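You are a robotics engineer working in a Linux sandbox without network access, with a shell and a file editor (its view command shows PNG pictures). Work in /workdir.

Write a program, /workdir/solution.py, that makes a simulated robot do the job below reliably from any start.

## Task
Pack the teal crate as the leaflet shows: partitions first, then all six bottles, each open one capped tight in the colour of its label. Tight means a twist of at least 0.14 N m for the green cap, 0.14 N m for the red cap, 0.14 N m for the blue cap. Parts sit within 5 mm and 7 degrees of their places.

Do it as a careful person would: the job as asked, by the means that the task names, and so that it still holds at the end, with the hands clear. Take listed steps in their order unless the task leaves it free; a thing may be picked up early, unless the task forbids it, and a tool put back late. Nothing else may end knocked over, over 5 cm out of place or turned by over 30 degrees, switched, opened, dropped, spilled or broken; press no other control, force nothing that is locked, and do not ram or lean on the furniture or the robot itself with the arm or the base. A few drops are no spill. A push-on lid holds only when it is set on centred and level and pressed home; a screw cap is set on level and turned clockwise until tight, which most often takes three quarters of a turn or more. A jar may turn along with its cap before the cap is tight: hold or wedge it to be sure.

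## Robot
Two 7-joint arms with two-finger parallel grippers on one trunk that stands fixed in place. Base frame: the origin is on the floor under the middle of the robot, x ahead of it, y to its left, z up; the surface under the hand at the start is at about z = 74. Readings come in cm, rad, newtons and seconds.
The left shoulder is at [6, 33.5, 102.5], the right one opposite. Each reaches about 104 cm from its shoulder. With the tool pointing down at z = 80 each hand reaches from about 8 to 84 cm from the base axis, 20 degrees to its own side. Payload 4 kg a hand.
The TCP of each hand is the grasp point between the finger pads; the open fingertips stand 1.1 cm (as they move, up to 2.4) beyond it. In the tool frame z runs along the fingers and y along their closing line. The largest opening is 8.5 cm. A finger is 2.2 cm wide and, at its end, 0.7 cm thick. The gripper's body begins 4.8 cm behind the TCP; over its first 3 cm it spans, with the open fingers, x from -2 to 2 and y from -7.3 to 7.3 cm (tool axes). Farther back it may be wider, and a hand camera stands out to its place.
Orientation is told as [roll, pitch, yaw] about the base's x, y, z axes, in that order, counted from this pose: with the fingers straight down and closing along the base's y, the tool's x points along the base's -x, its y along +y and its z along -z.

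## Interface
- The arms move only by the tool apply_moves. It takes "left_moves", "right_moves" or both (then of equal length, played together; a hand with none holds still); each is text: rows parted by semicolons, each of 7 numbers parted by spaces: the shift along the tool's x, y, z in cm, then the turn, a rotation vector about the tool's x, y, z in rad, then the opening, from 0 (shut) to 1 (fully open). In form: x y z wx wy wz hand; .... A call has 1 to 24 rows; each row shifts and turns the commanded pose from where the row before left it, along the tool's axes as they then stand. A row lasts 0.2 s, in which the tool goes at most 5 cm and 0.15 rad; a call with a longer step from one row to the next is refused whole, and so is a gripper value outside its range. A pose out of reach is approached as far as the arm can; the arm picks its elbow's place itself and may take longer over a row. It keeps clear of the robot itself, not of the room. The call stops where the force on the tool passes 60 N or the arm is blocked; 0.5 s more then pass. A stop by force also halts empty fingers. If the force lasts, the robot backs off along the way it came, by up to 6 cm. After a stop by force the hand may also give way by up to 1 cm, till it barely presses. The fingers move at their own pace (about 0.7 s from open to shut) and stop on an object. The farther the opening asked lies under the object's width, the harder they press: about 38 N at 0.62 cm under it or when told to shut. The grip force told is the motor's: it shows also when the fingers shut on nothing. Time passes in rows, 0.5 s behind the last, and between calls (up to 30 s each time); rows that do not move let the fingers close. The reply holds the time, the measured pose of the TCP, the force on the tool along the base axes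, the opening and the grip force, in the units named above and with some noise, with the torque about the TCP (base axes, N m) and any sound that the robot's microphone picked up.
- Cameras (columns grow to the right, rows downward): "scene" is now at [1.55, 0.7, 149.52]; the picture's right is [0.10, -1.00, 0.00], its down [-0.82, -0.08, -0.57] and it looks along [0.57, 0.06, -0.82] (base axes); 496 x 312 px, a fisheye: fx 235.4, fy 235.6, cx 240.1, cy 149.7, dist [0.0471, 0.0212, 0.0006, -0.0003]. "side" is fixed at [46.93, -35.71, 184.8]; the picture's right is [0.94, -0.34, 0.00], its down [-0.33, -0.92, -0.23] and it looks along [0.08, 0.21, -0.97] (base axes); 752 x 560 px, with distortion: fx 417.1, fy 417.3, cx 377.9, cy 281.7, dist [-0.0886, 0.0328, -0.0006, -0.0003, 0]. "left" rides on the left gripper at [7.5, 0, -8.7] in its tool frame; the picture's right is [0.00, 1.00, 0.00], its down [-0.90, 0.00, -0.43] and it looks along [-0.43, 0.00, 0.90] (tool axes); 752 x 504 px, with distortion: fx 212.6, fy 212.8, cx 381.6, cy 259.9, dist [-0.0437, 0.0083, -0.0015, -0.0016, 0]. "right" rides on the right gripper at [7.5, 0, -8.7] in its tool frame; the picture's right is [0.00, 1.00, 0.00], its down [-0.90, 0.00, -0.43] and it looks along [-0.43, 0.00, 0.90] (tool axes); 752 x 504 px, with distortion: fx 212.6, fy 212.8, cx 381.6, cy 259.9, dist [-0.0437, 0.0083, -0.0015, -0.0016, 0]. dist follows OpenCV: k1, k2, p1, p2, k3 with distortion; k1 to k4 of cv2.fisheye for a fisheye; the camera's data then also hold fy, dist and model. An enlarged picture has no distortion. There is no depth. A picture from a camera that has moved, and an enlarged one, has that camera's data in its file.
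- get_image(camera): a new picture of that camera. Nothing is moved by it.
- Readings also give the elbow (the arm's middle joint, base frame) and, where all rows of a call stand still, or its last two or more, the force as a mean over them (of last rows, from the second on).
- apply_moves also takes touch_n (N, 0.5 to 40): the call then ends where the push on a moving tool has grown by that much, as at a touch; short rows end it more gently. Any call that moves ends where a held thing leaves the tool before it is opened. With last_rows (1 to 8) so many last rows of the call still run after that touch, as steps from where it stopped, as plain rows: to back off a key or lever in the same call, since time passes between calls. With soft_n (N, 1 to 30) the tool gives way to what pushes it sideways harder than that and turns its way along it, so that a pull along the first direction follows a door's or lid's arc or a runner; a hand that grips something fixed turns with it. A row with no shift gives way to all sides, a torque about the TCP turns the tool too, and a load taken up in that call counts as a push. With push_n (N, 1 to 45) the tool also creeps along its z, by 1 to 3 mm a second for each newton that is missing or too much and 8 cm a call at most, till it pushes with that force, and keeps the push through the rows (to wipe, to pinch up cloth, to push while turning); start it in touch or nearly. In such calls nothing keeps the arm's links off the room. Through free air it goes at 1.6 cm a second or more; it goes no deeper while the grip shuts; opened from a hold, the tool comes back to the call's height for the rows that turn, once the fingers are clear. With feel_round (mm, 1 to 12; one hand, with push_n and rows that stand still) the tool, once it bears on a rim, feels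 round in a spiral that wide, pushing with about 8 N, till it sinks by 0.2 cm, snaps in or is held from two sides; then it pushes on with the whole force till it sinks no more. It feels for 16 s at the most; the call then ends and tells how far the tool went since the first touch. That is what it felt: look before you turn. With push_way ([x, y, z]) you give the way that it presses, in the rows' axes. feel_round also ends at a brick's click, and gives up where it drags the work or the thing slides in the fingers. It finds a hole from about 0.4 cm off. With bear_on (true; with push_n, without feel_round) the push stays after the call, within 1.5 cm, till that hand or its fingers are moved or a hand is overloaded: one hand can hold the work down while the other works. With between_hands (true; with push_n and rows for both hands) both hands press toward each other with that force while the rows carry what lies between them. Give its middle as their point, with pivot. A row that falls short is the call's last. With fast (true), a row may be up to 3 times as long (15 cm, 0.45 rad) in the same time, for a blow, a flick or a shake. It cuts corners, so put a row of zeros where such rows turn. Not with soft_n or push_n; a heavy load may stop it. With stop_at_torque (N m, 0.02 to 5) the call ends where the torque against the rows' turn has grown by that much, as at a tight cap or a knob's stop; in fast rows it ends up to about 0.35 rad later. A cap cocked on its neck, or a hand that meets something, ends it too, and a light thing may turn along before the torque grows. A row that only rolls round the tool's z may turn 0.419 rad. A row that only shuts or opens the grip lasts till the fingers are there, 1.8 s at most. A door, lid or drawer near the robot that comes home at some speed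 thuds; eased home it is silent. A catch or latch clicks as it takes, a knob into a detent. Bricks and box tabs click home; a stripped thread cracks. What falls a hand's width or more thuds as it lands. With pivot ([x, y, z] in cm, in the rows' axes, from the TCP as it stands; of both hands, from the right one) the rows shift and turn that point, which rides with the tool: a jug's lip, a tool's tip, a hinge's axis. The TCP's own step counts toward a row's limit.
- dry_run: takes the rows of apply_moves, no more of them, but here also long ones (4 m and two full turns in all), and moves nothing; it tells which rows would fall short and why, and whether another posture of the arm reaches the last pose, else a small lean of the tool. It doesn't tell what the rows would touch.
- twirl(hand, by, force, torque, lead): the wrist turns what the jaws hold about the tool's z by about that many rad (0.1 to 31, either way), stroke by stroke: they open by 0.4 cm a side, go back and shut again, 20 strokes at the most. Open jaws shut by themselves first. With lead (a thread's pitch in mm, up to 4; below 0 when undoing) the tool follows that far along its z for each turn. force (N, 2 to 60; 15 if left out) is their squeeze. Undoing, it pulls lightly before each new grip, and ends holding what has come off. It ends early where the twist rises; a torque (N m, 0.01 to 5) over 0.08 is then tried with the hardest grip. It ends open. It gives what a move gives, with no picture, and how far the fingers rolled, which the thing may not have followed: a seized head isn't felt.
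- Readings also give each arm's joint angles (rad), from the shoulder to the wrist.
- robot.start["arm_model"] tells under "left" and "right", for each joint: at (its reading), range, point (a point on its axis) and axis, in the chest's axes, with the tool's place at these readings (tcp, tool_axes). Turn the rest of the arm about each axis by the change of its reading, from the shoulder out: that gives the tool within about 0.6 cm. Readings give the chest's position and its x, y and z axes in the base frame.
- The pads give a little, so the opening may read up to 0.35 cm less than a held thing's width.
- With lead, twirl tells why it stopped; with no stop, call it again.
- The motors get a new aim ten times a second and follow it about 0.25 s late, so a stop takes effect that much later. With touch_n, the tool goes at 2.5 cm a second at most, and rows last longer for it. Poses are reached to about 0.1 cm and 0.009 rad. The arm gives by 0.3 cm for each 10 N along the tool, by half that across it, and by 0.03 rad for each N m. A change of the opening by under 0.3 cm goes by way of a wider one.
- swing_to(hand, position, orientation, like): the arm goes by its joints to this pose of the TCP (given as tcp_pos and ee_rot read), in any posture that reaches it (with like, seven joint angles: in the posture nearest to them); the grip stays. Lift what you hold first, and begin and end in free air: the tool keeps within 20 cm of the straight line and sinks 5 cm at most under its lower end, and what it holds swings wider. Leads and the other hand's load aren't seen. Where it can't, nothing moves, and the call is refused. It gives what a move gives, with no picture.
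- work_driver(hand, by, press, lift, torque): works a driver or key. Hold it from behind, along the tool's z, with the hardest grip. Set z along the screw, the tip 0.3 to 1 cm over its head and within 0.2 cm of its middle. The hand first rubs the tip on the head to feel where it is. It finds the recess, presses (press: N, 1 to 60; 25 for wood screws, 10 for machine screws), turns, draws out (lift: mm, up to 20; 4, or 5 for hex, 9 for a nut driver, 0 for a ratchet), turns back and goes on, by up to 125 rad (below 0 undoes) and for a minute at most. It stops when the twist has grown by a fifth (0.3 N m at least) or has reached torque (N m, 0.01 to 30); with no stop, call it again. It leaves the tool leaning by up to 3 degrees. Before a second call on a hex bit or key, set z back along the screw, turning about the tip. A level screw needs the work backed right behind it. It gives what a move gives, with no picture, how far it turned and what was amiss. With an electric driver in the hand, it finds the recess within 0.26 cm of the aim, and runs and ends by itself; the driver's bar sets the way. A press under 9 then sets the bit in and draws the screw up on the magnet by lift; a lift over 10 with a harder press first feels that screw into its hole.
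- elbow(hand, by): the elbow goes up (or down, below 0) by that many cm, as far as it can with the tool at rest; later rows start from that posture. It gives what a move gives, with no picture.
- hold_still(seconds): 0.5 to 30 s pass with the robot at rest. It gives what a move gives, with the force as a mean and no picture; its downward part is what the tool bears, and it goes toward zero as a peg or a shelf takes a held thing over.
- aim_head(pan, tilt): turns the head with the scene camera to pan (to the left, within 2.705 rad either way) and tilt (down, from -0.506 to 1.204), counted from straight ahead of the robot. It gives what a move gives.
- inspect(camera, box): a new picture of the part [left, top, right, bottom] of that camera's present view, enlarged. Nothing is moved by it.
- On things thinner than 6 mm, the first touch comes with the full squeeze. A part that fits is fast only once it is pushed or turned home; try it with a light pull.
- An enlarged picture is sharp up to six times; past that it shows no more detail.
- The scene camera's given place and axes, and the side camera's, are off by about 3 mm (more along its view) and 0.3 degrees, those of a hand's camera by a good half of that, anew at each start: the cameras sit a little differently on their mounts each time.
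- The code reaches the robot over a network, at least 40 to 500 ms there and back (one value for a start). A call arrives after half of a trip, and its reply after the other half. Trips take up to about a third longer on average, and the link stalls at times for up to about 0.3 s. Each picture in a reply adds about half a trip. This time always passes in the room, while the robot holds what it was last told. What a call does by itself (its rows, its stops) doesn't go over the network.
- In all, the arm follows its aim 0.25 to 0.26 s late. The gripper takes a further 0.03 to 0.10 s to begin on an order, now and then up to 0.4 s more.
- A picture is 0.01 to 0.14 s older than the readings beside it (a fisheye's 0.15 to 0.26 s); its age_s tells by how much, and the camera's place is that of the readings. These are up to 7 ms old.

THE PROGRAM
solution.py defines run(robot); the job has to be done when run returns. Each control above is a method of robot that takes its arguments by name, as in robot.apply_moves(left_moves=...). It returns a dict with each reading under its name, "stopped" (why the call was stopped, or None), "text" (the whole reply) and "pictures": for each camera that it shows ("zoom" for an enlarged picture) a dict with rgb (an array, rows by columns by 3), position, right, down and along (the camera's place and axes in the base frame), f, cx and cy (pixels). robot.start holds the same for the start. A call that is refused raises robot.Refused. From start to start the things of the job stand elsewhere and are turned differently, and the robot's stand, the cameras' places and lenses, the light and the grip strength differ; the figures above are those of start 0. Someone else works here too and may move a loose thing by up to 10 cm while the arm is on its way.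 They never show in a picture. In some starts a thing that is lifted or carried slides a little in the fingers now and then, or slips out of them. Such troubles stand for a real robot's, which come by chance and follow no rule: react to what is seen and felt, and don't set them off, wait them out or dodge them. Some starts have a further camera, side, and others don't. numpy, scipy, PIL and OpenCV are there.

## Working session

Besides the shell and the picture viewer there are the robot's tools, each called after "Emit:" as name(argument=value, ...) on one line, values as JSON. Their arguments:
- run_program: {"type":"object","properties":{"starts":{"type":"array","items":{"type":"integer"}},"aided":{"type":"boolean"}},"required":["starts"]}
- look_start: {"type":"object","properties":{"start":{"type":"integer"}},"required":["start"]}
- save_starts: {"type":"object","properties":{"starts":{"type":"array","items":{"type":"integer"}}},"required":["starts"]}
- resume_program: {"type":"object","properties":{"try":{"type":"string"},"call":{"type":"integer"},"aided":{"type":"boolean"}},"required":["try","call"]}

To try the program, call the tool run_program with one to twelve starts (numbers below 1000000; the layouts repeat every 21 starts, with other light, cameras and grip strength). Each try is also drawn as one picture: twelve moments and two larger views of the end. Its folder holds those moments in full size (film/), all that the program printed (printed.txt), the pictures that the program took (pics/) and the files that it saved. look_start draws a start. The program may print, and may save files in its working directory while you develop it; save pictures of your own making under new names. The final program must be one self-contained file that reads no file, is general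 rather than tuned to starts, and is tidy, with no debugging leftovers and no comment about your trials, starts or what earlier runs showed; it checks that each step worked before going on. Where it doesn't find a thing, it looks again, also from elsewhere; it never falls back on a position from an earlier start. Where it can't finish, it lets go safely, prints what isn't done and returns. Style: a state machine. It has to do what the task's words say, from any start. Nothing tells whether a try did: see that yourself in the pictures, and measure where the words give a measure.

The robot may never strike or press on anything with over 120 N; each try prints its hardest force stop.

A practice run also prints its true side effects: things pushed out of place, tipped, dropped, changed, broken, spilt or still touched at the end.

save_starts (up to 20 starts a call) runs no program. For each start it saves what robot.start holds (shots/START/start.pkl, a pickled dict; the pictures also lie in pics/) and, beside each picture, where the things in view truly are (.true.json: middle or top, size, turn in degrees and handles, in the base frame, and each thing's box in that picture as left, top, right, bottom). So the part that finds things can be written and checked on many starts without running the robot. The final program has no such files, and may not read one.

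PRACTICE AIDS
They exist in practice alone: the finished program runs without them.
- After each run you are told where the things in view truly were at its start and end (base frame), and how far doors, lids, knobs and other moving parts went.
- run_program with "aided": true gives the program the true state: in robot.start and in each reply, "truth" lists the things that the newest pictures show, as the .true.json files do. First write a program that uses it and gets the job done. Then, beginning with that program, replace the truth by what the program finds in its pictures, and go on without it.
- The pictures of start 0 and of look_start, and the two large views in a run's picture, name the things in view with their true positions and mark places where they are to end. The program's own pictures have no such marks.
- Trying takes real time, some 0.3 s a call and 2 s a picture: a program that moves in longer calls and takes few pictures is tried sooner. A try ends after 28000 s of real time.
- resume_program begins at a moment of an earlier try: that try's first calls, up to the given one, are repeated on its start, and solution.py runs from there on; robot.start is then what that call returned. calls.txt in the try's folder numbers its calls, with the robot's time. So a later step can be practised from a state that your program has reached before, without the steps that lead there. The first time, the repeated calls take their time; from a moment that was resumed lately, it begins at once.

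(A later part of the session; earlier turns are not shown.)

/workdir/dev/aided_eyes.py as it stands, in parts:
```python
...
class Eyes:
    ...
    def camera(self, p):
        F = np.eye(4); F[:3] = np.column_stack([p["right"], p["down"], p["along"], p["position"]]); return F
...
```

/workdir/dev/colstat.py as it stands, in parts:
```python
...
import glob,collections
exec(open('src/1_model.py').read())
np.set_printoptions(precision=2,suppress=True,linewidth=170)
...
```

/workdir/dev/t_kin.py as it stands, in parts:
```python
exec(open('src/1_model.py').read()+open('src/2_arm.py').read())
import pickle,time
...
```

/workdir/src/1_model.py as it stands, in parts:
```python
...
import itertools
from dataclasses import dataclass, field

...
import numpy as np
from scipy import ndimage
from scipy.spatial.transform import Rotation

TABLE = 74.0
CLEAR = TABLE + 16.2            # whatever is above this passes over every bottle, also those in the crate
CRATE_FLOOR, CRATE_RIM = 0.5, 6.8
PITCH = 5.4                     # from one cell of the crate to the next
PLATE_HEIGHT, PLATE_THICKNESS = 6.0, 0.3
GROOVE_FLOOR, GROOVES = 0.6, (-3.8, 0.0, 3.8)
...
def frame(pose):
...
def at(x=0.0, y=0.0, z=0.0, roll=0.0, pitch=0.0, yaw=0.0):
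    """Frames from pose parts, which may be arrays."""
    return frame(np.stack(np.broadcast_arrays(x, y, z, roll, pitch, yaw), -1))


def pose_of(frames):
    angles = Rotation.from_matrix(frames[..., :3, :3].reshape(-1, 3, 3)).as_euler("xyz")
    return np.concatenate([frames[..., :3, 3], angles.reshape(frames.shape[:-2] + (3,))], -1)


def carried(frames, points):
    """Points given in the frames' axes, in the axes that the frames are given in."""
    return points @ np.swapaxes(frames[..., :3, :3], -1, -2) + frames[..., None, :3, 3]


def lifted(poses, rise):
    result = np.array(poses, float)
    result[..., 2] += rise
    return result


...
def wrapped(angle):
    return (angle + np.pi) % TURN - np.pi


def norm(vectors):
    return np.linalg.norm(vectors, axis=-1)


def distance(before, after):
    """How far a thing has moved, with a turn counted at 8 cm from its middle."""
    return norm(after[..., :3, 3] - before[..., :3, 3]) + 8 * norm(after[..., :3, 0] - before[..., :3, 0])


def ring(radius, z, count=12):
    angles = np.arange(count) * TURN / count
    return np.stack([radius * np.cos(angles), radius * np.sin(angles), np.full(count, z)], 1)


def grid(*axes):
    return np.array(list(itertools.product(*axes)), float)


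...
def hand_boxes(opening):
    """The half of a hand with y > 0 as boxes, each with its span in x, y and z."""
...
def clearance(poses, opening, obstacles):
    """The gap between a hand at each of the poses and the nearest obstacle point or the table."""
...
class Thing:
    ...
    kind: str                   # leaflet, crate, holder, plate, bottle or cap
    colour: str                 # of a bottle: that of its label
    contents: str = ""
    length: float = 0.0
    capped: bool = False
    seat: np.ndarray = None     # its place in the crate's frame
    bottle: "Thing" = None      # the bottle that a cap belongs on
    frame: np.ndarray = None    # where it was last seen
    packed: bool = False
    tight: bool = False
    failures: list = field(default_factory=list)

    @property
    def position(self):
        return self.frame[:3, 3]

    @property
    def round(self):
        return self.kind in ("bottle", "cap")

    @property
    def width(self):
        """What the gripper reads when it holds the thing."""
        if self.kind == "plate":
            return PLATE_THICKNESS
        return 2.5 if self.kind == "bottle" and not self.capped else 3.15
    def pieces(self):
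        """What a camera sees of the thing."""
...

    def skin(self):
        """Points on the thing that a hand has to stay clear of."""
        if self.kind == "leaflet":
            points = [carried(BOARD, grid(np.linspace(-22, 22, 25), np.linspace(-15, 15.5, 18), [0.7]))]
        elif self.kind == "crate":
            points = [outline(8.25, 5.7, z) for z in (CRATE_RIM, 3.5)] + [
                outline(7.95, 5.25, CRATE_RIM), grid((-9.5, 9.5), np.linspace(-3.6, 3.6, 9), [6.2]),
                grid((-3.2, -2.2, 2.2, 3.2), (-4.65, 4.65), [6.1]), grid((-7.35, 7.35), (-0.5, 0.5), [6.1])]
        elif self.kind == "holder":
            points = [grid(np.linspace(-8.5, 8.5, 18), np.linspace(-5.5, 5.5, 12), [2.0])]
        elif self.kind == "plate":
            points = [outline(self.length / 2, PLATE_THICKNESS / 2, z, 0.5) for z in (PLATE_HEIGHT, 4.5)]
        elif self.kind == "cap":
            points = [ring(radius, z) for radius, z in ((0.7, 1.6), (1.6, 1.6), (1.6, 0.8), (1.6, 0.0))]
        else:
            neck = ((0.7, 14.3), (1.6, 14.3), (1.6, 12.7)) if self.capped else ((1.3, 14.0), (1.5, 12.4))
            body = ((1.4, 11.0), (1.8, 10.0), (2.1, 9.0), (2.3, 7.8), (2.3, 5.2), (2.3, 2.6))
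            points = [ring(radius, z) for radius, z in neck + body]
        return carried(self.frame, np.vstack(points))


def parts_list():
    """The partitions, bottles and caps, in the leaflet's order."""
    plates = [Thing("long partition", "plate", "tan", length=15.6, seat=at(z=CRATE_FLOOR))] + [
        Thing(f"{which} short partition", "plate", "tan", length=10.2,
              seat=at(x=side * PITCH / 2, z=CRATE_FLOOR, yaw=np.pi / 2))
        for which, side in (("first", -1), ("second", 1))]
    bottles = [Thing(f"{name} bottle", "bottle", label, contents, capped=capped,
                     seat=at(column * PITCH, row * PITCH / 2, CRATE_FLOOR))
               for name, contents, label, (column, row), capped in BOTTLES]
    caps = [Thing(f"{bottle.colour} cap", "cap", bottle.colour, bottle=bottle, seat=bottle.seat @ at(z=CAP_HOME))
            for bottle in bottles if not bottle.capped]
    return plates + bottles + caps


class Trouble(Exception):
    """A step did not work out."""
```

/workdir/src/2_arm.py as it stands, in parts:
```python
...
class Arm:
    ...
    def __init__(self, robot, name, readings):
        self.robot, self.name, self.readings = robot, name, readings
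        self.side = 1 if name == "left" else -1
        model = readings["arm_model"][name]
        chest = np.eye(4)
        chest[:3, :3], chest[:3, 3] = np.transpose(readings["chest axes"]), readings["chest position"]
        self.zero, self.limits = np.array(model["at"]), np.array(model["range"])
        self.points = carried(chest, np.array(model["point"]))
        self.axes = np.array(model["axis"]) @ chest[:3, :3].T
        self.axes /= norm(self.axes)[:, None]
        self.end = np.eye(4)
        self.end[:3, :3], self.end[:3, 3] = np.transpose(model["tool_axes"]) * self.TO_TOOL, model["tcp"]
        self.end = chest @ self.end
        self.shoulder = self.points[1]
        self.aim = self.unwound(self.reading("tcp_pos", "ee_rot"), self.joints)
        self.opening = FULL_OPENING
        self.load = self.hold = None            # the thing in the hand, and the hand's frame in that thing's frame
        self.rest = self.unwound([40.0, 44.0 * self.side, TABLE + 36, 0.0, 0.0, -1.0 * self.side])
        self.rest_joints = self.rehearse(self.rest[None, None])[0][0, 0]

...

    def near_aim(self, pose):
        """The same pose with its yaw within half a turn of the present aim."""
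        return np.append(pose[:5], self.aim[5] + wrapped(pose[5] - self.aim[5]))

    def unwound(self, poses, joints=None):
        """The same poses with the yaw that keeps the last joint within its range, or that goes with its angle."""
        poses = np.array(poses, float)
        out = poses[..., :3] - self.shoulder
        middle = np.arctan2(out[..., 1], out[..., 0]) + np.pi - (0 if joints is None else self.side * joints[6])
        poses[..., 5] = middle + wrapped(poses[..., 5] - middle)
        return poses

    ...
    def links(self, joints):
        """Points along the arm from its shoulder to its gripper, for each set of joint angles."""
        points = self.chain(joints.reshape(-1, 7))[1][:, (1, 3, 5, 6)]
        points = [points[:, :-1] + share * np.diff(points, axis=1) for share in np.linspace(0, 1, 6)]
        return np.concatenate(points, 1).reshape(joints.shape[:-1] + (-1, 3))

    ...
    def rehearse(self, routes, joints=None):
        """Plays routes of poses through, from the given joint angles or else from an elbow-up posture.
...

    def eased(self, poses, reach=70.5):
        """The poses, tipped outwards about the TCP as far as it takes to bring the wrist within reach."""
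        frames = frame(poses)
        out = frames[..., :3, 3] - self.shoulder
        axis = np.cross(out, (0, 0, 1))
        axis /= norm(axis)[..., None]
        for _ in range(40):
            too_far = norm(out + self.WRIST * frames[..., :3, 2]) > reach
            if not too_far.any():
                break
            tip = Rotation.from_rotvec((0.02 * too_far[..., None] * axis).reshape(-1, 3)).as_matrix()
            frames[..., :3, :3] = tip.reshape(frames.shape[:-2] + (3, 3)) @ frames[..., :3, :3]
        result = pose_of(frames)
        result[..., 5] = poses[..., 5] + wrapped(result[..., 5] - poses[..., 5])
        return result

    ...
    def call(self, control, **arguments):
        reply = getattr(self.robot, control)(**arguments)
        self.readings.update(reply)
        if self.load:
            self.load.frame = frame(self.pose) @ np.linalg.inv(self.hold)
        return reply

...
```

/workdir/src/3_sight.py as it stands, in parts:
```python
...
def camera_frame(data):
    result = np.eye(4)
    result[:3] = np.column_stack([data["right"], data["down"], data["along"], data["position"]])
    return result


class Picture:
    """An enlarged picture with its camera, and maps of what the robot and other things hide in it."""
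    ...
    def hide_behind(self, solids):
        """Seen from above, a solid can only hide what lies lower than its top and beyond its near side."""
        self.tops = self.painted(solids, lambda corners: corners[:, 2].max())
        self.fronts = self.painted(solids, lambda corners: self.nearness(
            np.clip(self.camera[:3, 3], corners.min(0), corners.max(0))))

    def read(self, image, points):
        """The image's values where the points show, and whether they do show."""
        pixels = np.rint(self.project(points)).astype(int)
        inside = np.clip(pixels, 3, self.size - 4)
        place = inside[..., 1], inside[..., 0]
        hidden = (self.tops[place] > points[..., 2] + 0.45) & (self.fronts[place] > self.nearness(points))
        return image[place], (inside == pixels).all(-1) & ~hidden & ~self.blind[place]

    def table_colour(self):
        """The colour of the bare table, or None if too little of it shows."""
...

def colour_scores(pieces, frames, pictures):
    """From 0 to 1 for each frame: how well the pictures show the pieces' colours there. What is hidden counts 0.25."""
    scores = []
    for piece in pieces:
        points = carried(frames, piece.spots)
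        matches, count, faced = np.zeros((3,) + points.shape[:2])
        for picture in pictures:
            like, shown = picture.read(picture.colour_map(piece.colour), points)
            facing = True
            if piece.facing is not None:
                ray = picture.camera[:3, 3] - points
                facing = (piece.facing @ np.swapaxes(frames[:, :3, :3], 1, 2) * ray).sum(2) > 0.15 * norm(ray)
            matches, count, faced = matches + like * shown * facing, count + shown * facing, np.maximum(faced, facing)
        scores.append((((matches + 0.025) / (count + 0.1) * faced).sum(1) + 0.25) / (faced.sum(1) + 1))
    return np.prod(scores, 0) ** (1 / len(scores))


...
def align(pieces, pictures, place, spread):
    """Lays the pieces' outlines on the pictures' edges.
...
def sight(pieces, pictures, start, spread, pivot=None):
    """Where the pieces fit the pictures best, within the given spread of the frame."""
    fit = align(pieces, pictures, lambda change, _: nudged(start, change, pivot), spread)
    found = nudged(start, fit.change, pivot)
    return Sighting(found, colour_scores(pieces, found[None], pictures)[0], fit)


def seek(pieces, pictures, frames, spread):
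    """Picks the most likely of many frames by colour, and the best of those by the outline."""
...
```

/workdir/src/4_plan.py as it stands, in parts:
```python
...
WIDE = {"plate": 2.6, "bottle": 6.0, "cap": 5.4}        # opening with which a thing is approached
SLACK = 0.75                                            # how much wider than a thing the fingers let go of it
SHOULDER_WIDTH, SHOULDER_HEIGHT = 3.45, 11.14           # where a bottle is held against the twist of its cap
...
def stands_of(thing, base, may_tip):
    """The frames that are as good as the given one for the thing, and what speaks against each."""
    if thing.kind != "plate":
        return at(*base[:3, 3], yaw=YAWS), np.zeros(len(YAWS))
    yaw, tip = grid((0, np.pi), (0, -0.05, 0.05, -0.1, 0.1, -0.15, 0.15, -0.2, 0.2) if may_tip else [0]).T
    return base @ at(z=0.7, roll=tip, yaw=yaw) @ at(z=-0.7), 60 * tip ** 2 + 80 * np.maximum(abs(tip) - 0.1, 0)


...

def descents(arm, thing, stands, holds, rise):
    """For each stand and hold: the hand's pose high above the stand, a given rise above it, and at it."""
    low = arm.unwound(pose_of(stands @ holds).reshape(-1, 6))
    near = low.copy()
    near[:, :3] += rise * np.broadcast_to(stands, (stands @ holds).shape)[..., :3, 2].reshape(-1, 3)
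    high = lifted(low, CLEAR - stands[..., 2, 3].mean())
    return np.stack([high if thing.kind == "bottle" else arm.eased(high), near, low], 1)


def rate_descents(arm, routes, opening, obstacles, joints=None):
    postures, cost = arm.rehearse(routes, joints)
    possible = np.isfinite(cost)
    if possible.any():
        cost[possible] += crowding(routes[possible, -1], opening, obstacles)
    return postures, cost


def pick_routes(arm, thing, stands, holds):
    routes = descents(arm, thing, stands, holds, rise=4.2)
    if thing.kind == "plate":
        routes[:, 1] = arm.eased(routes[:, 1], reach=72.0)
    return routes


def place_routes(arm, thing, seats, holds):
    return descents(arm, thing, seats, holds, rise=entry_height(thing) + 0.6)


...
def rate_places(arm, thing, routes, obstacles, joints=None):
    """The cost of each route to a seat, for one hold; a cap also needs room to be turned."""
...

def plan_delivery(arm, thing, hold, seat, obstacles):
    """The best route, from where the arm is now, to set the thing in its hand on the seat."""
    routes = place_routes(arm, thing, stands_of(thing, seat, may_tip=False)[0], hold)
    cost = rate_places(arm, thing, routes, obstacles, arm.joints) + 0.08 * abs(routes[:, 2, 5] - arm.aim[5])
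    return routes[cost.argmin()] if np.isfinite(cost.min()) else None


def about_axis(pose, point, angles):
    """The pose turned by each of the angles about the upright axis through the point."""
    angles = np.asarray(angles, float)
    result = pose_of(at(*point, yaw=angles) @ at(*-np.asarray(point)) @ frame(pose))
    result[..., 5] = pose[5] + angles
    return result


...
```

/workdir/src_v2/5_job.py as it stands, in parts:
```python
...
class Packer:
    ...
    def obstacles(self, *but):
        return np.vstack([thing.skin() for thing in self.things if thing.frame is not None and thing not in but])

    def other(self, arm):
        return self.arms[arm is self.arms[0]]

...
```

View /workdir/tmp/b.png

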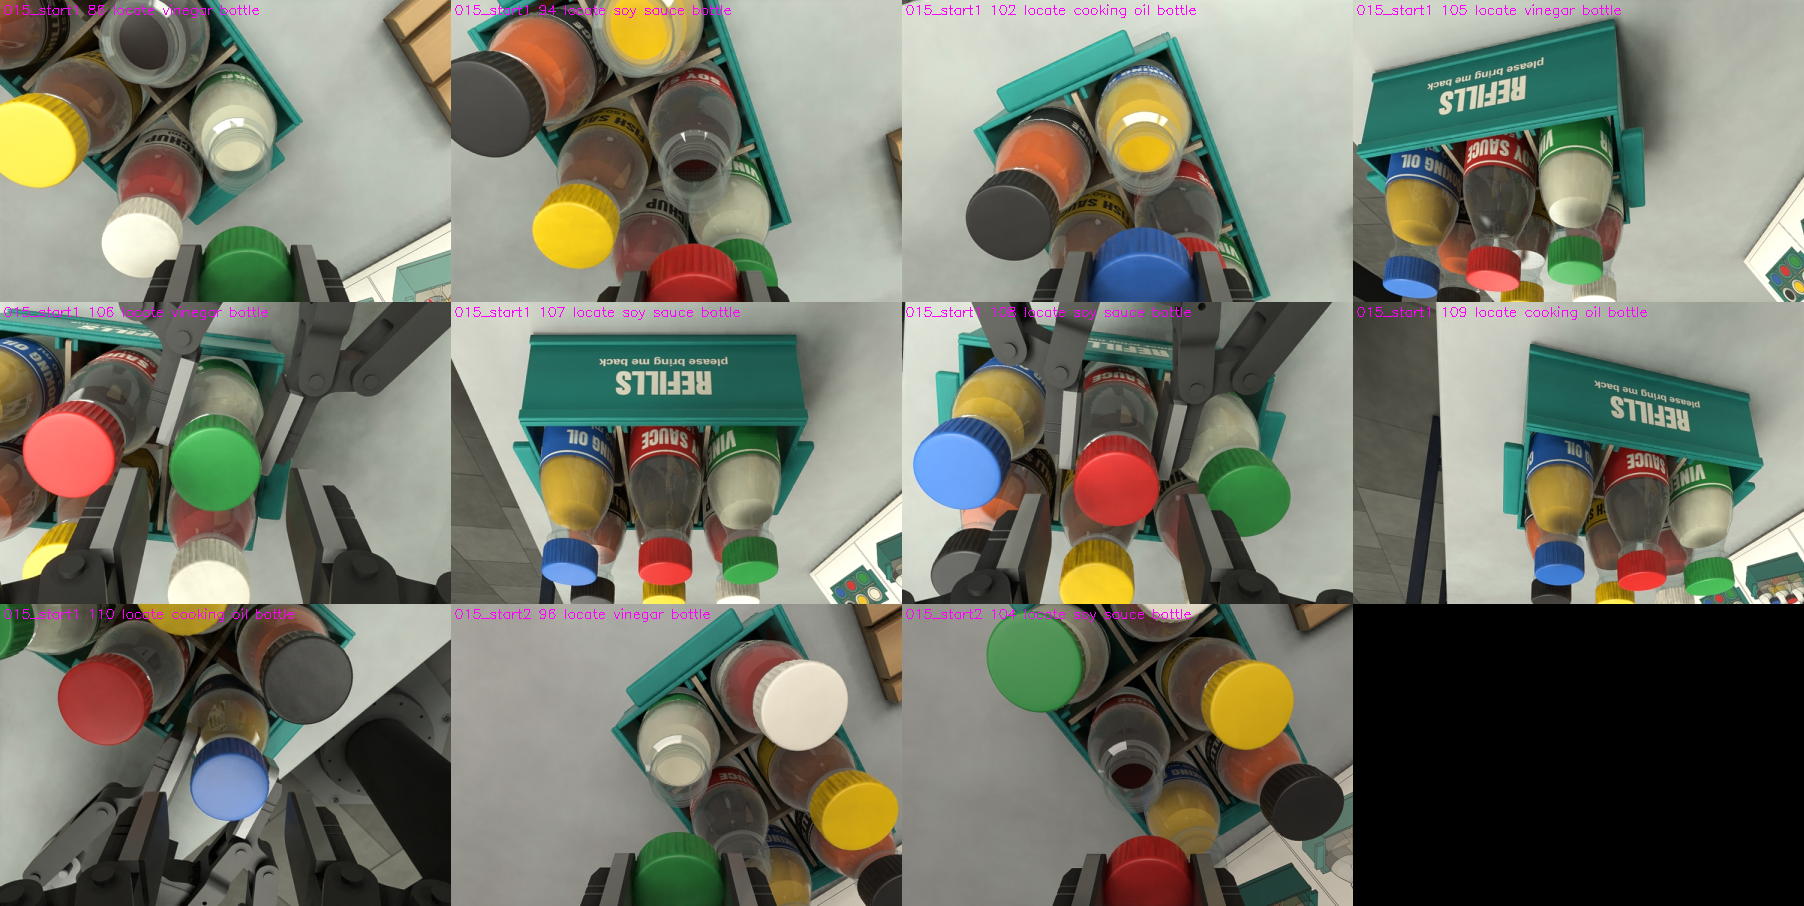

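```bash
cd /workdir && grep -v "in hand\|MOVED" runs/015_start1/printed.txt | sed -n '19,90p' | cut -c1-150
```

```text
short 0.45 stopped in row 15 (right hand): the force on the tool changed by as much as was asked; the commanded pose now lies on the row's line, as fa
arc [np.float64(1.0471975511965976), np.float64(-4.974188368183839)]
turned 0.79 sunk 0.26 None [-1.3  -0.6   7.8  -0.17  0.12  0.05] [-0.03  0.13 -0.26 -0.   -0.    0.  ]
turned 1.75 sunk 1.1 None [-1.2   0.5   8.1  -0.07  0.    0.06] [ 0.07  0.09 -1.1   0.    0.   -0.  ]
turned 2.3 sunk 1.11 None [ 0.4  -0.4   7.    0.13  0.11  0.06] [-0.02  0.25 -1.11 -0.    0.   -0.  ]
PLACED green cap right [-5.1  -2.51 14.  ] tilt 0 t 698.8 real 891
short 0.48 stopped in row 15 (right hand): the force on the tool changed by as much as was asked; the commanded pose now lies on the row's line, as fa
arc [np.float64(1.0471975511965976), np.float64(-5.235987755982988)]
turned 0.83 sunk 0.22 None [ 1.4   1.4   6.3   0.07 -0.04 -0.01] [ 0.15  0.16 -0.22 -0.   -0.01  0.01]
turned 1.83 sunk 1.06 None [-0.2   0.9   8.   -0.06 -0.09  0.06] [ 0.   -0.1  -1.06  0.    0.   -0.  ]
turned 2.3 sunk 0.97 None [ 2.    2.    7.6  -0.07 -0.1   0.07] [ 0.4   0.34 -0.97  0.    0.02  0.  ]
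PLACED red cap right [-0.14 -2.4  14.  ] tilt 0 t 805.7 real 1069
short 0.51 stopped in row 15 (right hand): the force on the tool changed by as much as was asked; the commanded pose now lies on the row's line, as fa
arc [np.float64(1.0471975511965976), np.float64(-5.235987755982988)]
turned 0.83 sunk 0.28 None [-0.4   0.3   7.7  -0.1   0.01  0.02] [ 0.06  0.11 -0.28  0.   -0.   -0.01]
turned 1.83 sunk 1.07 None [-0.1   0.    7.3   0.   -0.04  0.06] [-0.   -0.07 -1.07  0.    0.    0.01]
turned 2.3 sunk 0.89 None [ 1.1   1.2   8.2  -0.07 -0.26  0.09] [ 0.08  0.02 -0.89  0.01  0.    0.  ]
PLACED blue cap right [ 5.62 -2.41 14.  ] tilt 0 t 915.0 real 1234
holder width 3.38 [ 0.5  -0.4   0.4  -0.02  0.01 -0.03]
  twist 0.18 [-1.4  -1.    0.6   3.12 14.9 ] -0.14
  twist 0.25 [ 0.5   0.6   0.3   3.12 15.3 ] -0.2
  twist 0.28 [-0.4  -0.2  -0.3   3.12 14.8 ] -0.22
  twist 0.33 [-0.9  -1.6  -0.3   3.18 15.5 ] -0.28
holder width 3.4 [ 0.1   0.2   0.3  -0.02  0.   -0.01]
  twist 0.16 [ 0.8  -1.7   0.4   3.13 14.7 ] -0.17
  twist 0.17 [-1.4  -2.1   0.1   3.13 14.6 ] -0.18
  twist 0.23 [-1.   -0.7  -0.8   3.13 13.9 ] -0.22
  twist 0.26 [-1.9  -0.3   1.4   3.13 14.5 ] -0.23
  twist 0.27 [-1.1  -1.4   0.1   3.13 14.2 ] -0.28
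holder width 3.41 [-0.3   0.1   1.1  -0.02  0.    0.05]
  twist 0.11 [-2.6  -0.8  -0.5   3.12 12.4 ] -0.07
  twist 0.19 [-1.3  -1.3  -0.3   3.12 12.1 ] -0.15
  twist 0.22 [ 0.4   0.8  -2.4   3.12 11.9 ] -0.19
  twist 0.28 [-1.8  -1.6  -0.1   3.12 11.9 ] -0.25
  twist 0.24 [-0.4  -2.6  -0.6   3.16 12.7 ] -0.21
  twist 0.15 [-0.3  -0.5   0.1   3.11 11.3 ] -0.15
  twist 0.21 [-1.8  -1.6   0.3   3.11 11.2 ] -0.18
  twist 0.22 [ 1.   -2.9   0.2   3.17 12.7 ] -0.1
  twist 0.18 [ 0.1  -1.1  -0.3   3.12 12.3 ] -0.17
  twist 0.3 [-2.5  -1.8   0.    3.12 11.  ] -0.16
  twist 0.3 [ 0.   -3.2   0.3   3.14 12.8 ] -0.2
PLACED crate left [0.  0.  3.4] tilt 0 t 1167.9 real 1620
```

```bash
cd /workdir && python - <<'E'
s=open('src/1_model.py').read()
s=s.replace('''CLEAR = TABLE + 16.2            # whatever is above this passes over every bottle, also those in the crate
''','''CLEAR = TABLE + 16.2            # whatever is above this passes over every bottle, also those in the crate
ALOFT = TABLE + 24.0            # a hand that swings at this height stays above every bottle
''')
s=s.replace('''    packed: bool = False
    tight: bool = False
    failures: list = field(default_factory=list)
''','''    base: "Thing" = None        # the crate or holder that it stands in
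    tight: bool = False
    failures: int = 0
''')
s=s.replace('from dataclasses import dataclass, field','from dataclasses import dataclass')
s=s.replace('''    @property
    def round(self):''','''    @property
    def packed(self):
        return self.base is not None and self.base.kind == "crate"

    @property
    def round(self):''')
s=s.replace('''from scipy import ndimage
''','''from scipy import ndimage
from scipy.sparse.csgraph import dijkstra
''')
s=s.replace('''    def skin(self):''','''    def surroundings(self, margin):
        """The corners of a box round the thing."""
        corners = np.vstack([piece.corners for piece in self.pieces()])
        low, high = corners.min(0) - margin, corners.max(0) + margin
        return carried(self.frame, grid((low[0], high[0]), (low[1], high[1]), (0, high[2] - margin)))

    def skin(self):''')
s=s.replace('''def parts_list():''','''def skins(things, *but):
    """The points that a hand has to stay clear of, from all things whose place is known but the given ones."""
    return np.vstack([np.zeros((1, 3))] + [thing.skin() for thing in things
                                           if thing.frame is not None and thing not in but])


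def parts_list():''')
open('src/1_model.py','w').write(s)

s=open('src/2_arm.py').read()
s=s.replace('TABLE + 36, 0.0, 0.0, -1.0 * self.side])','TABLE + 36, 0.0, -0.4, -1.0 * self.side])')
s=s.replace('''    def near_aim(self, pose):''','''    @property
    def holding(self):
        """Whether the fingers stand as far apart as the load is wide."""
        return bool(self.load) and abs(self.width - self.load.width) < (0.17 if self.load.kind == "plate" else 0.35)

    def near_aim(self, pose):''')
s=s.replace('''    def eased(self, poses''','''    def posture(self, pose):
        """Joint angles for the pose, with the elbow up."""
        postures, strain = self.rehearse(pose[None, None])
        if np.isinf(strain[0]):
            raise Trouble(f"the {self.name} hand does not reach {pose[:3].round()}")
        return postures[0, 0]

    def eased(self, poses''')
s=s.replace("self.rest_joints = self.rehearse(self.rest[None, None])[0][0, 0]","self.rest_joints = self.posture(self.rest)")
s=s.replace('''    def eased(self, poses''','''    def aloft(self, poses, rise=0.0):
        """The poses at a height from which the arm may swing, and higher by at least the given rise."""
        return self.eased(lifted(poses, np.maximum(ALOFT - poses[..., 2], rise)))

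    def eased(self, poses''')
open('src/2_arm.py','w').write(s)
E
cat > src/3b_eyes.py <<'E'


def ring_middle(picture, point):
    """Where, near the point, lies the middle of the rings that a bottle's mouth shows from straight above."""
    offsets = np.arange(-0.6, 0.61, 0.03)
    middles = point + grid(offsets, offsets, [0])
    rings = np.array([ring(radius, 0, 28) for radius in np.arange(0.7, 1.7, 0.035)])
    colours = picture.read(cv2.GaussianBlur(picture.rgb, None, 1.5), middles[:, None, None] + rings)[0]
    steps = np.tanh(15 * np.diff(colours, axis=1)).mean(2)
    return middles[(steps ** 2).sum((1, 2)).argmax()]


# The least score with which a thing counts as seen, and how far from a frame its outline is looked for.
SURE = {"leaflet": 0.15, "crate": 0.3, "holder": 0.2, "plate": 0.15, "bottle": 0.09, "cap": 0.25}
SPREAD = {"leaflet": (0.6, 0.6, 0, 0, 0, 0.04), "crate": (0.6, 0.6, 0, 0, 0, 0.06), "holder": (0.6, 0.6, 0, 0, 0, 0.06),
          "plate": (0.3, 0.1, 0, 0, 0, 0.005), "bottle": (0.4, 0.4, 0, 0, 0, 0), "cap": (0.4, 0.4, 0, 0, 0, 0)}
WORKSPACE = (38, 94), (-64, 58)


def places(thing, reach=None):
    """Frames on the table, all over it or within reach of the thing, so close together that none is missed."""
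    step = 1.2 if thing.round else 2.0
    if reach is None:
        xs, ys = (np.arange(*span, step) for span in WORKSPACE)
    else:
        xs, ys = thing.position[:2, None] + step * np.arange(-(reach // step), reach // step + 1)
    yaw = -np.pi / 2 if thing.frame is None else pose_of(thing.frame)[5]
    x, y, yaw = grid(xs, ys, [0] if thing.round else yaw + np.arange(-6, 6) * np.pi / 12).T
    return at(x, y, TABLE, yaw=yaw)


class Eyes:
    """Takes the pictures and keeps the things' frames up to date."""

    def __init__(self, robot, arms, things):
        self.robot, self.arms, self.things = robot, {arm.name: arm for arm in arms}, things
        self.lenses = dict(robot.start["pictures"])
        self.mounts = {arm.name: np.linalg.inv(frame(arm.pose)) @ camera_frame(self.lenses[arm.name]) for arm in arms}
        self.corrections = {arm.name: np.eye(4) for arm in arms}
        self.head_shift = np.zeros(3)
        self.table_colours = {}
        robot.aim_head(pan=0.0, tilt=0.9)
        self.lenses["scene"] = robot.get_image(camera="scene")["pictures"]["scene"]

    # Pictures

    def box(self, camera, points):
        """The part of a camera's view in which the points lie."""
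        lens, arm = self.lenses[camera], self.arms.get(camera)
        local = carried(np.linalg.inv(frame(arm.pose) @ self.mounts[camera] if arm else camera_frame(lens)), points)
        radius = np.minimum(np.arctan2(norm(local[:, :2]), local[:, 2]), 1.2)
        if lens.get("model") != "fisheye":
            radius = np.tan(radius)
        radius *= 1 + lens["dist"][0] * radius ** 2 + lens["dist"][1] * radius ** 4
        pixels = local[:, :2] * (lens["f"] * radius / norm(local[:, :2]))[:, None] + (lens["cx"], lens["cy"])
        size = np.array(lens["rgb"].shape[1::-1]) - 1
        low = np.clip(pixels.min(0), 0, size - 40)
        return [int(value) for value in (*low, *np.clip(pixels.max(0), low + 40, size))]

    def robot_solids(self, camera):
        """The parts of the robot that may be in a camera's way."""
        solids, cube = [], grid(*[(-6, 6)] * 3)
        for name, arm in self.arms.items():
            solids += [carried(frame(arm.pose), grid(*box) * (1, side, 1))
                       for box in hand_boxes(arm.width)[:4 if name == camera else None] for side in (1, -1)]
            if name != camera:
                solids += [point + cube for point in arm.links(arm.joints)]
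        return solids

    def picture(self, camera, points):
        """An enlarged picture of the points, with its colours relative to the table's."""
        arm = self.arms.get(camera)
        data = (arm or self.arms["left"]).call("inspect", camera=camera, box=self.box(camera, points))["pictures"]["zoom"]
        place = camera_frame(data)
        if arm:
            mount = self.mounts[camera]
            place[:3, 3] = arm.pose[:3] + place[:3, :3] @ mount[:3, :3].T @ mount[:3, 3]
            place = place @ self.corrections[camera]
        else:
            place[:3, 3] += self.head_shift
        picture = Picture(data, place, self.robot_solids(camera))
        colour = picture.table_colour()
        if colour is not None:
            self.table_colours[camera] = colour
        picture.rgb /= self.table_colours.get(camera, 170.0)
        return picture

    def overview(self, camera, ys=WORKSPACE[1]):
        return self.picture(camera, grid(np.linspace(*WORKSPACE[0], 5), np.linspace(*ys, 7), (TABLE, CLEAR)))

    def head_views(self):
        return [self.overview("scene", ys) for ys in ((WORKSPACE[1][0], 6), (-10, WORKSPACE[1][1]))]

    def mask(self, pictures, thing):
        """Marks what the other things hide of the given one."""
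        solids = [solid for other in self.things for solid in (
            [] if other.frame is None or other in (thing, thing.bottle) or other.bottle and other.packed
            else other.solids())]
        for picture in pictures:
            picture.hide_behind(solids)

    # Calibration

    def calibrate_hand(self, arm, pictures, crate):
        """Finds how the hand's camera sits on its mount, from pictures of the crate from several sides."""
        def place(change, picture):
            return picture.camera @ np.linalg.inv(picture.camera @ frame(change[6:])) @ crate.frame @ frame(change[:6])

        self.mask(pictures, crate)
        fit = align(crate.pieces(), pictures, place, [0.3, 0.3, 0, 0, 0, 0.015] + [0.17] * 3 + [0.003] * 3)
        if fit.quality < 0.6:
            raise Trouble(f"its pictures from the {arm.name} hand do not agree")
        self.corrections[arm.name] = self.corrections[arm.name] @ frame(fit.change[6:])
        self.put(crate, crate.frame @ frame(fit.change[:6]))

    def calibrate_head(self, crate):
        pictures = [self.picture("scene", crate.surroundings(8))]
        self.mask(pictures, crate)
        seen = seek(crate.pieces(), pictures, places(crate, 2), SPREAD["crate"])
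        if seen.score > SURE["crate"]:
            self.head_shift += crate.position - seen.frame[:3, 3]

    # Finding things

    def put(self, thing, place):
        """Notes a thing's new frame; what stands in it has moved along."""
        for part in self.things:
            if part.base is thing:
                part.frame = place @ np.linalg.inv(thing.frame) @ part.frame
        thing.frame = place

    def find(self, thing, pictures, frames):
        """Looks for the thing near the given frames. Tells whether it is there."""
        self.mask(pictures, thing)
        return self.accept(thing, seek(thing.pieces(), pictures, frames, SPREAD[thing.kind]), SURE[thing.kind])

    def accept(self, thing, seen, least):
        if seen.score > least:
            self.put(thing, seen.frame)
        return seen.score > least

    def find_plates(self, pictures, holder):
        """Finds the partitions that are not yet packed in the holder's grooves, the long one first."""
        grooves, plates = list(GROOVES), [thing for thing in self.things if thing.kind == "plate" and not thing.packed]
        for plate in plates:
            plate.frame = plate.base = None
        for plate in plates:
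            self.mask(pictures, plate)
            room = 8.6 - plate.length / 2
            seen = {y: seek(plate.pieces(), pictures, holder.frame @ at(np.arange(-room, room, 0.2), y, GROOVE_FLOOR),
                            SPREAD["plate"]) for y in grooves}
            groove = max(seen, key=lambda y: seen[y].score)
            if self.accept(plate, seen[groove], 2 * SURE["plate"]):
                plate.base = holder
                grooves.remove(groove)

    def locate(self, arm, thing):
        """Looks closely at a thing where it is thought to be. Tells whether it is there."""
        if thing.base is None:
            return self.find(thing, [self.picture(arm.name, thing.surroundings(3))], places(thing, 2.5))
        if thing.packed:
            pictures, least = [self.picture(arm.name, thing.surroundings(1.5))], SURE[thing.kind] / 2
        else:
            pictures, least = [self.picture(arm.name, thing.base.surroundings(2))], SURE[thing.kind]
            if not self.find(thing.base, pictures, places(thing.base, 2)):
                return False
        self.mask(pictures, thing)
        return self.accept(thing, sight(thing.pieces(), pictures, thing.frame, np.divide(SPREAD[thing.kind], 2)), least)

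    def locate_mouth(self, arm, bottle):
        """Finds the mouth of an open bottle that stands right under the hand's camera."""
        mouth = bottle.position + (0, 0, 13.0)
        bottle.frame = at(*ring_middle(self.picture(arm.name, mouth + ring(3, 0)), mouth) - (0, 0, 13.0))

    def refresh(self, arm):
        """Looks over the table and follows the loose things that have been moved. Tells whether there were any."""
        pictures, moved = [self.overview("scene"), self.overview(arm.name)], False
        for thing in self.things:
            if thing.frame is not None and thing.base is None and thing is not arm.load:
                self.mask(pictures, thing)
                before, frames = thing.frame, places(thing, 12)
                here, *around = colour_scores(thing.pieces(), np.vstack([before[None], frames]), pictures)
                if here < 0.8 * max(around) and self.find(thing, pictures, frames):
                    moved |= distance(before, thing.frame) > 1
        return moved

    def in_hand(self, arm):
        """The hand's frame in that of its load, as its camera sees it."""
        load, hand = arm.load, frame(arm.pose)
        pictures = [self.picture(arm.name, load.surroundings(1.5))]
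        self.mask(pictures, load)
        seen = sight(load.pieces(), pictures, load.frame, (0.15, 0.03, 0.4, 0, 0.02, 0), hand @ at(z=-1.4))
        return np.linalg.inv(seen.frame) @ hand
E
python - <<'E'
s=open('/workdir/src/4_plan.py').read()
a=s.index('def descents');b=s.index('def rate_descents')
s=s[:a]+'''def descents(arm, stands, holds, rise):
    """For each stand and hold: the hand's pose aloft over the stand, a given rise above it, and at it."""
    low = arm.unwound(pose_of(stands @ holds).reshape(-1, 6))
    near = low.copy()
    near[:, :3] += rise * np.broadcast_to(stands, (stands @ holds).shape)[..., :3, 2].reshape(-1, 3)
    return np.stack([arm.aloft(low, 10), near, low], 1)


'''+s[b:]
s=s.replace("descents(arm, thing, stands, holds, rise=4.2)","descents(arm, stands, holds, rise=4.2)").replace("descents(arm, thing, seats, holds, rise=","descents(arm, seats, holds, rise=")
a=s.index('def plan_delivery');b=s.index('def about_axis')
s=s[:a]+'''def way_round(arm, goal, things):
    """The corners of a short way for the arm's load to the goal that leads over as few things as it can."""
    start, hazard = arm.load.position[:2], np.zeros((400, 400), np.float32)
    for thing in sorted(things, key=lambda thing: thing.skin()[:, 2].max()):
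        points = thing.skin()
        cv2.fillConvexPoly(hazard, cv2.convexHull(np.int32(2 * points[:, :2] + (0, 200))), points[:, 2].max() - TABLE)
    hazard = cv2.dilate(hazard, cv2.getStructuringElement(cv2.MORPH_ELLIPSE, (17, 17)))
    nodes = grid(np.arange(44, 82, 3), np.arange(-54, 50, 3))
    nodes = nodes[(norm(nodes - start) + norm(nodes - goal) < norm(goal - start) + 22)
                  & (norm(nodes - arm.shoulder[:2]) < norm([start, goal] - arm.shoulder[:2]).max() + 5)]
    nodes = np.vstack([start, goal, nodes])
    legs = nodes - nodes[:, None]
    cells = np.int32(2 * (nodes[:, None, None] + np.linspace(0, 1, 40)[:, None] * legs[:, :, None]) + (0, 200))
    cost = norm(legs) * (1 + hazard[cells[..., 1], cells[..., 0]].mean(2)) + 2
    onward, corners = dijkstra(cost, indices=1, return_predecessors=True)[1], [0]
    while corners[-1] != 1:
        corners.append(onward[corners[-1]])
    return nodes[corners]


def way_over(arm, corners, yaw, obstacles):
    """Poses that carry the arm's load along the corners and to the yaw, and its height over the table in each.

    The load stays low wherever it can, so that it comes to no harm if it slips.
    """
    load = arm.load
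    x, y = np.vstack([corners[:1]] + [np.linspace(start, end, int(norm(end - start) / STRIDE) + 2)[1:]
                                      for start, end in zip(corners, corners[1:])]).T
    yaws = np.linspace(arm.aim[5], yaw, len(x))

    def poses():
        result = pose_of(at(x, y, TABLE + heights, yaw=yaws) @ arm.hold)
        result[:, 5] = yaws + wrapped(result[:, 5] - yaws)
        return result if load.kind == "bottle" else arm.eased(result, reach=72.0)

    near = np.hypot(x[:, None] - obstacles[:, 0], y[:, None] - obstacles[:, 1]) < 3.3
    heights = np.maximum((near * (obstacles[:, 2] - TABLE + 1.0)).max(1), SKIM[load.kind])
    cramped = heights < CLEAR - TABLE
    while cramped.any():
        cramped[cramped] = clearance(poses()[cramped], load.width, obstacles) < 1.0
        heights += 2 * cramped
        cramped &= heights < CLEAR - TABLE
    heights = ndimage.grey_closing(ndimage.maximum_filter1d(heights, 3), 5)
    return poses(), heights


def plan_carry(arm, route, things):
    """Poses that bring the arm's load over the end of the route, with its heights, or None if the arm cannot."""
    others = [thing for thing in things if thing.frame is not None and thing is not arm.load]
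    corners = way_round(arm, (frame(route[-1]) @ np.linalg.inv(arm.hold))[:2, 3], others)
    for corners in (corners, corners[[0, -1]]):
        poses, heights = way_over(arm, corners, route[-1, 5], skins(others))
        if np.isfinite(arm.rehearse(np.vstack([poses[::3], poses[-1:], route[1:]])[None], arm.joints)[1][0]):
            return poses, heights
    return None


def plan_delivery(arm, seat, things):
    """The best route that sets the arm's load on the seat, and the poses and heights on the way there."""
    load = arm.load
    routes = place_routes(arm, load, stands_of(load, seat, may_tip=False)[0], arm.hold)
    cost = rate_places(arm, load, routes, skins(things, load, load.bottle), arm.joints)
    cost += 0.08 * abs(routes[:, 2, 5] - arm.aim[5])
    for best in np.argsort(cost)[:min(4, np.isfinite(cost).sum())]:
        way = plan_carry(arm, routes[best], things)
        if way:
            return routes[best], *way
    raise Trouble("the hand cannot bring it to its place")


def lookout(arm, point, turn, height):
    """A pose over the point; with a turn of 0 the camera is on the side of the shoulder, with pi beyond the point."""
    out = point[:2] - arm.shoulder[:2]
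    return arm.eased(np.array([*point[:2] - 2 * out / norm(out), TABLE + height, 0, 0, np.arctan2(out[1], out[0]) + turn]))


def over_mouth(arm, bottle, camera):
    """A pose, at the arm's present yaw, that puts the camera (a point in the hand's frame) over the bottle."""
    pose = np.array([*bottle.position + (0, 0, 19.5), 0, 0, arm.aim[5]])
    for _ in range(3):
        pose[:2] += bottle.position[:2] - carried(frame(arm.eased(pose)), camera[None])[0, :2]
    return arm.eased(pose)


'''+s[b:]
s=s.replace('''SLACK = 0.75 ''','''SKIM = {"plate": CLEAR - TABLE, "bottle": 3.0, "cap": 2.5}      # how high over the bare table a thing is carried
STRIDE = 2.0                                            # from one pose to the next on its way
SLACK = 0.75 ''')
open('/workdir/src/4_plan.py','w').write(s)
E
sed -n 1,30p /workdir/src/4_plan.py >/dev/null
```

```text
(no output)
```

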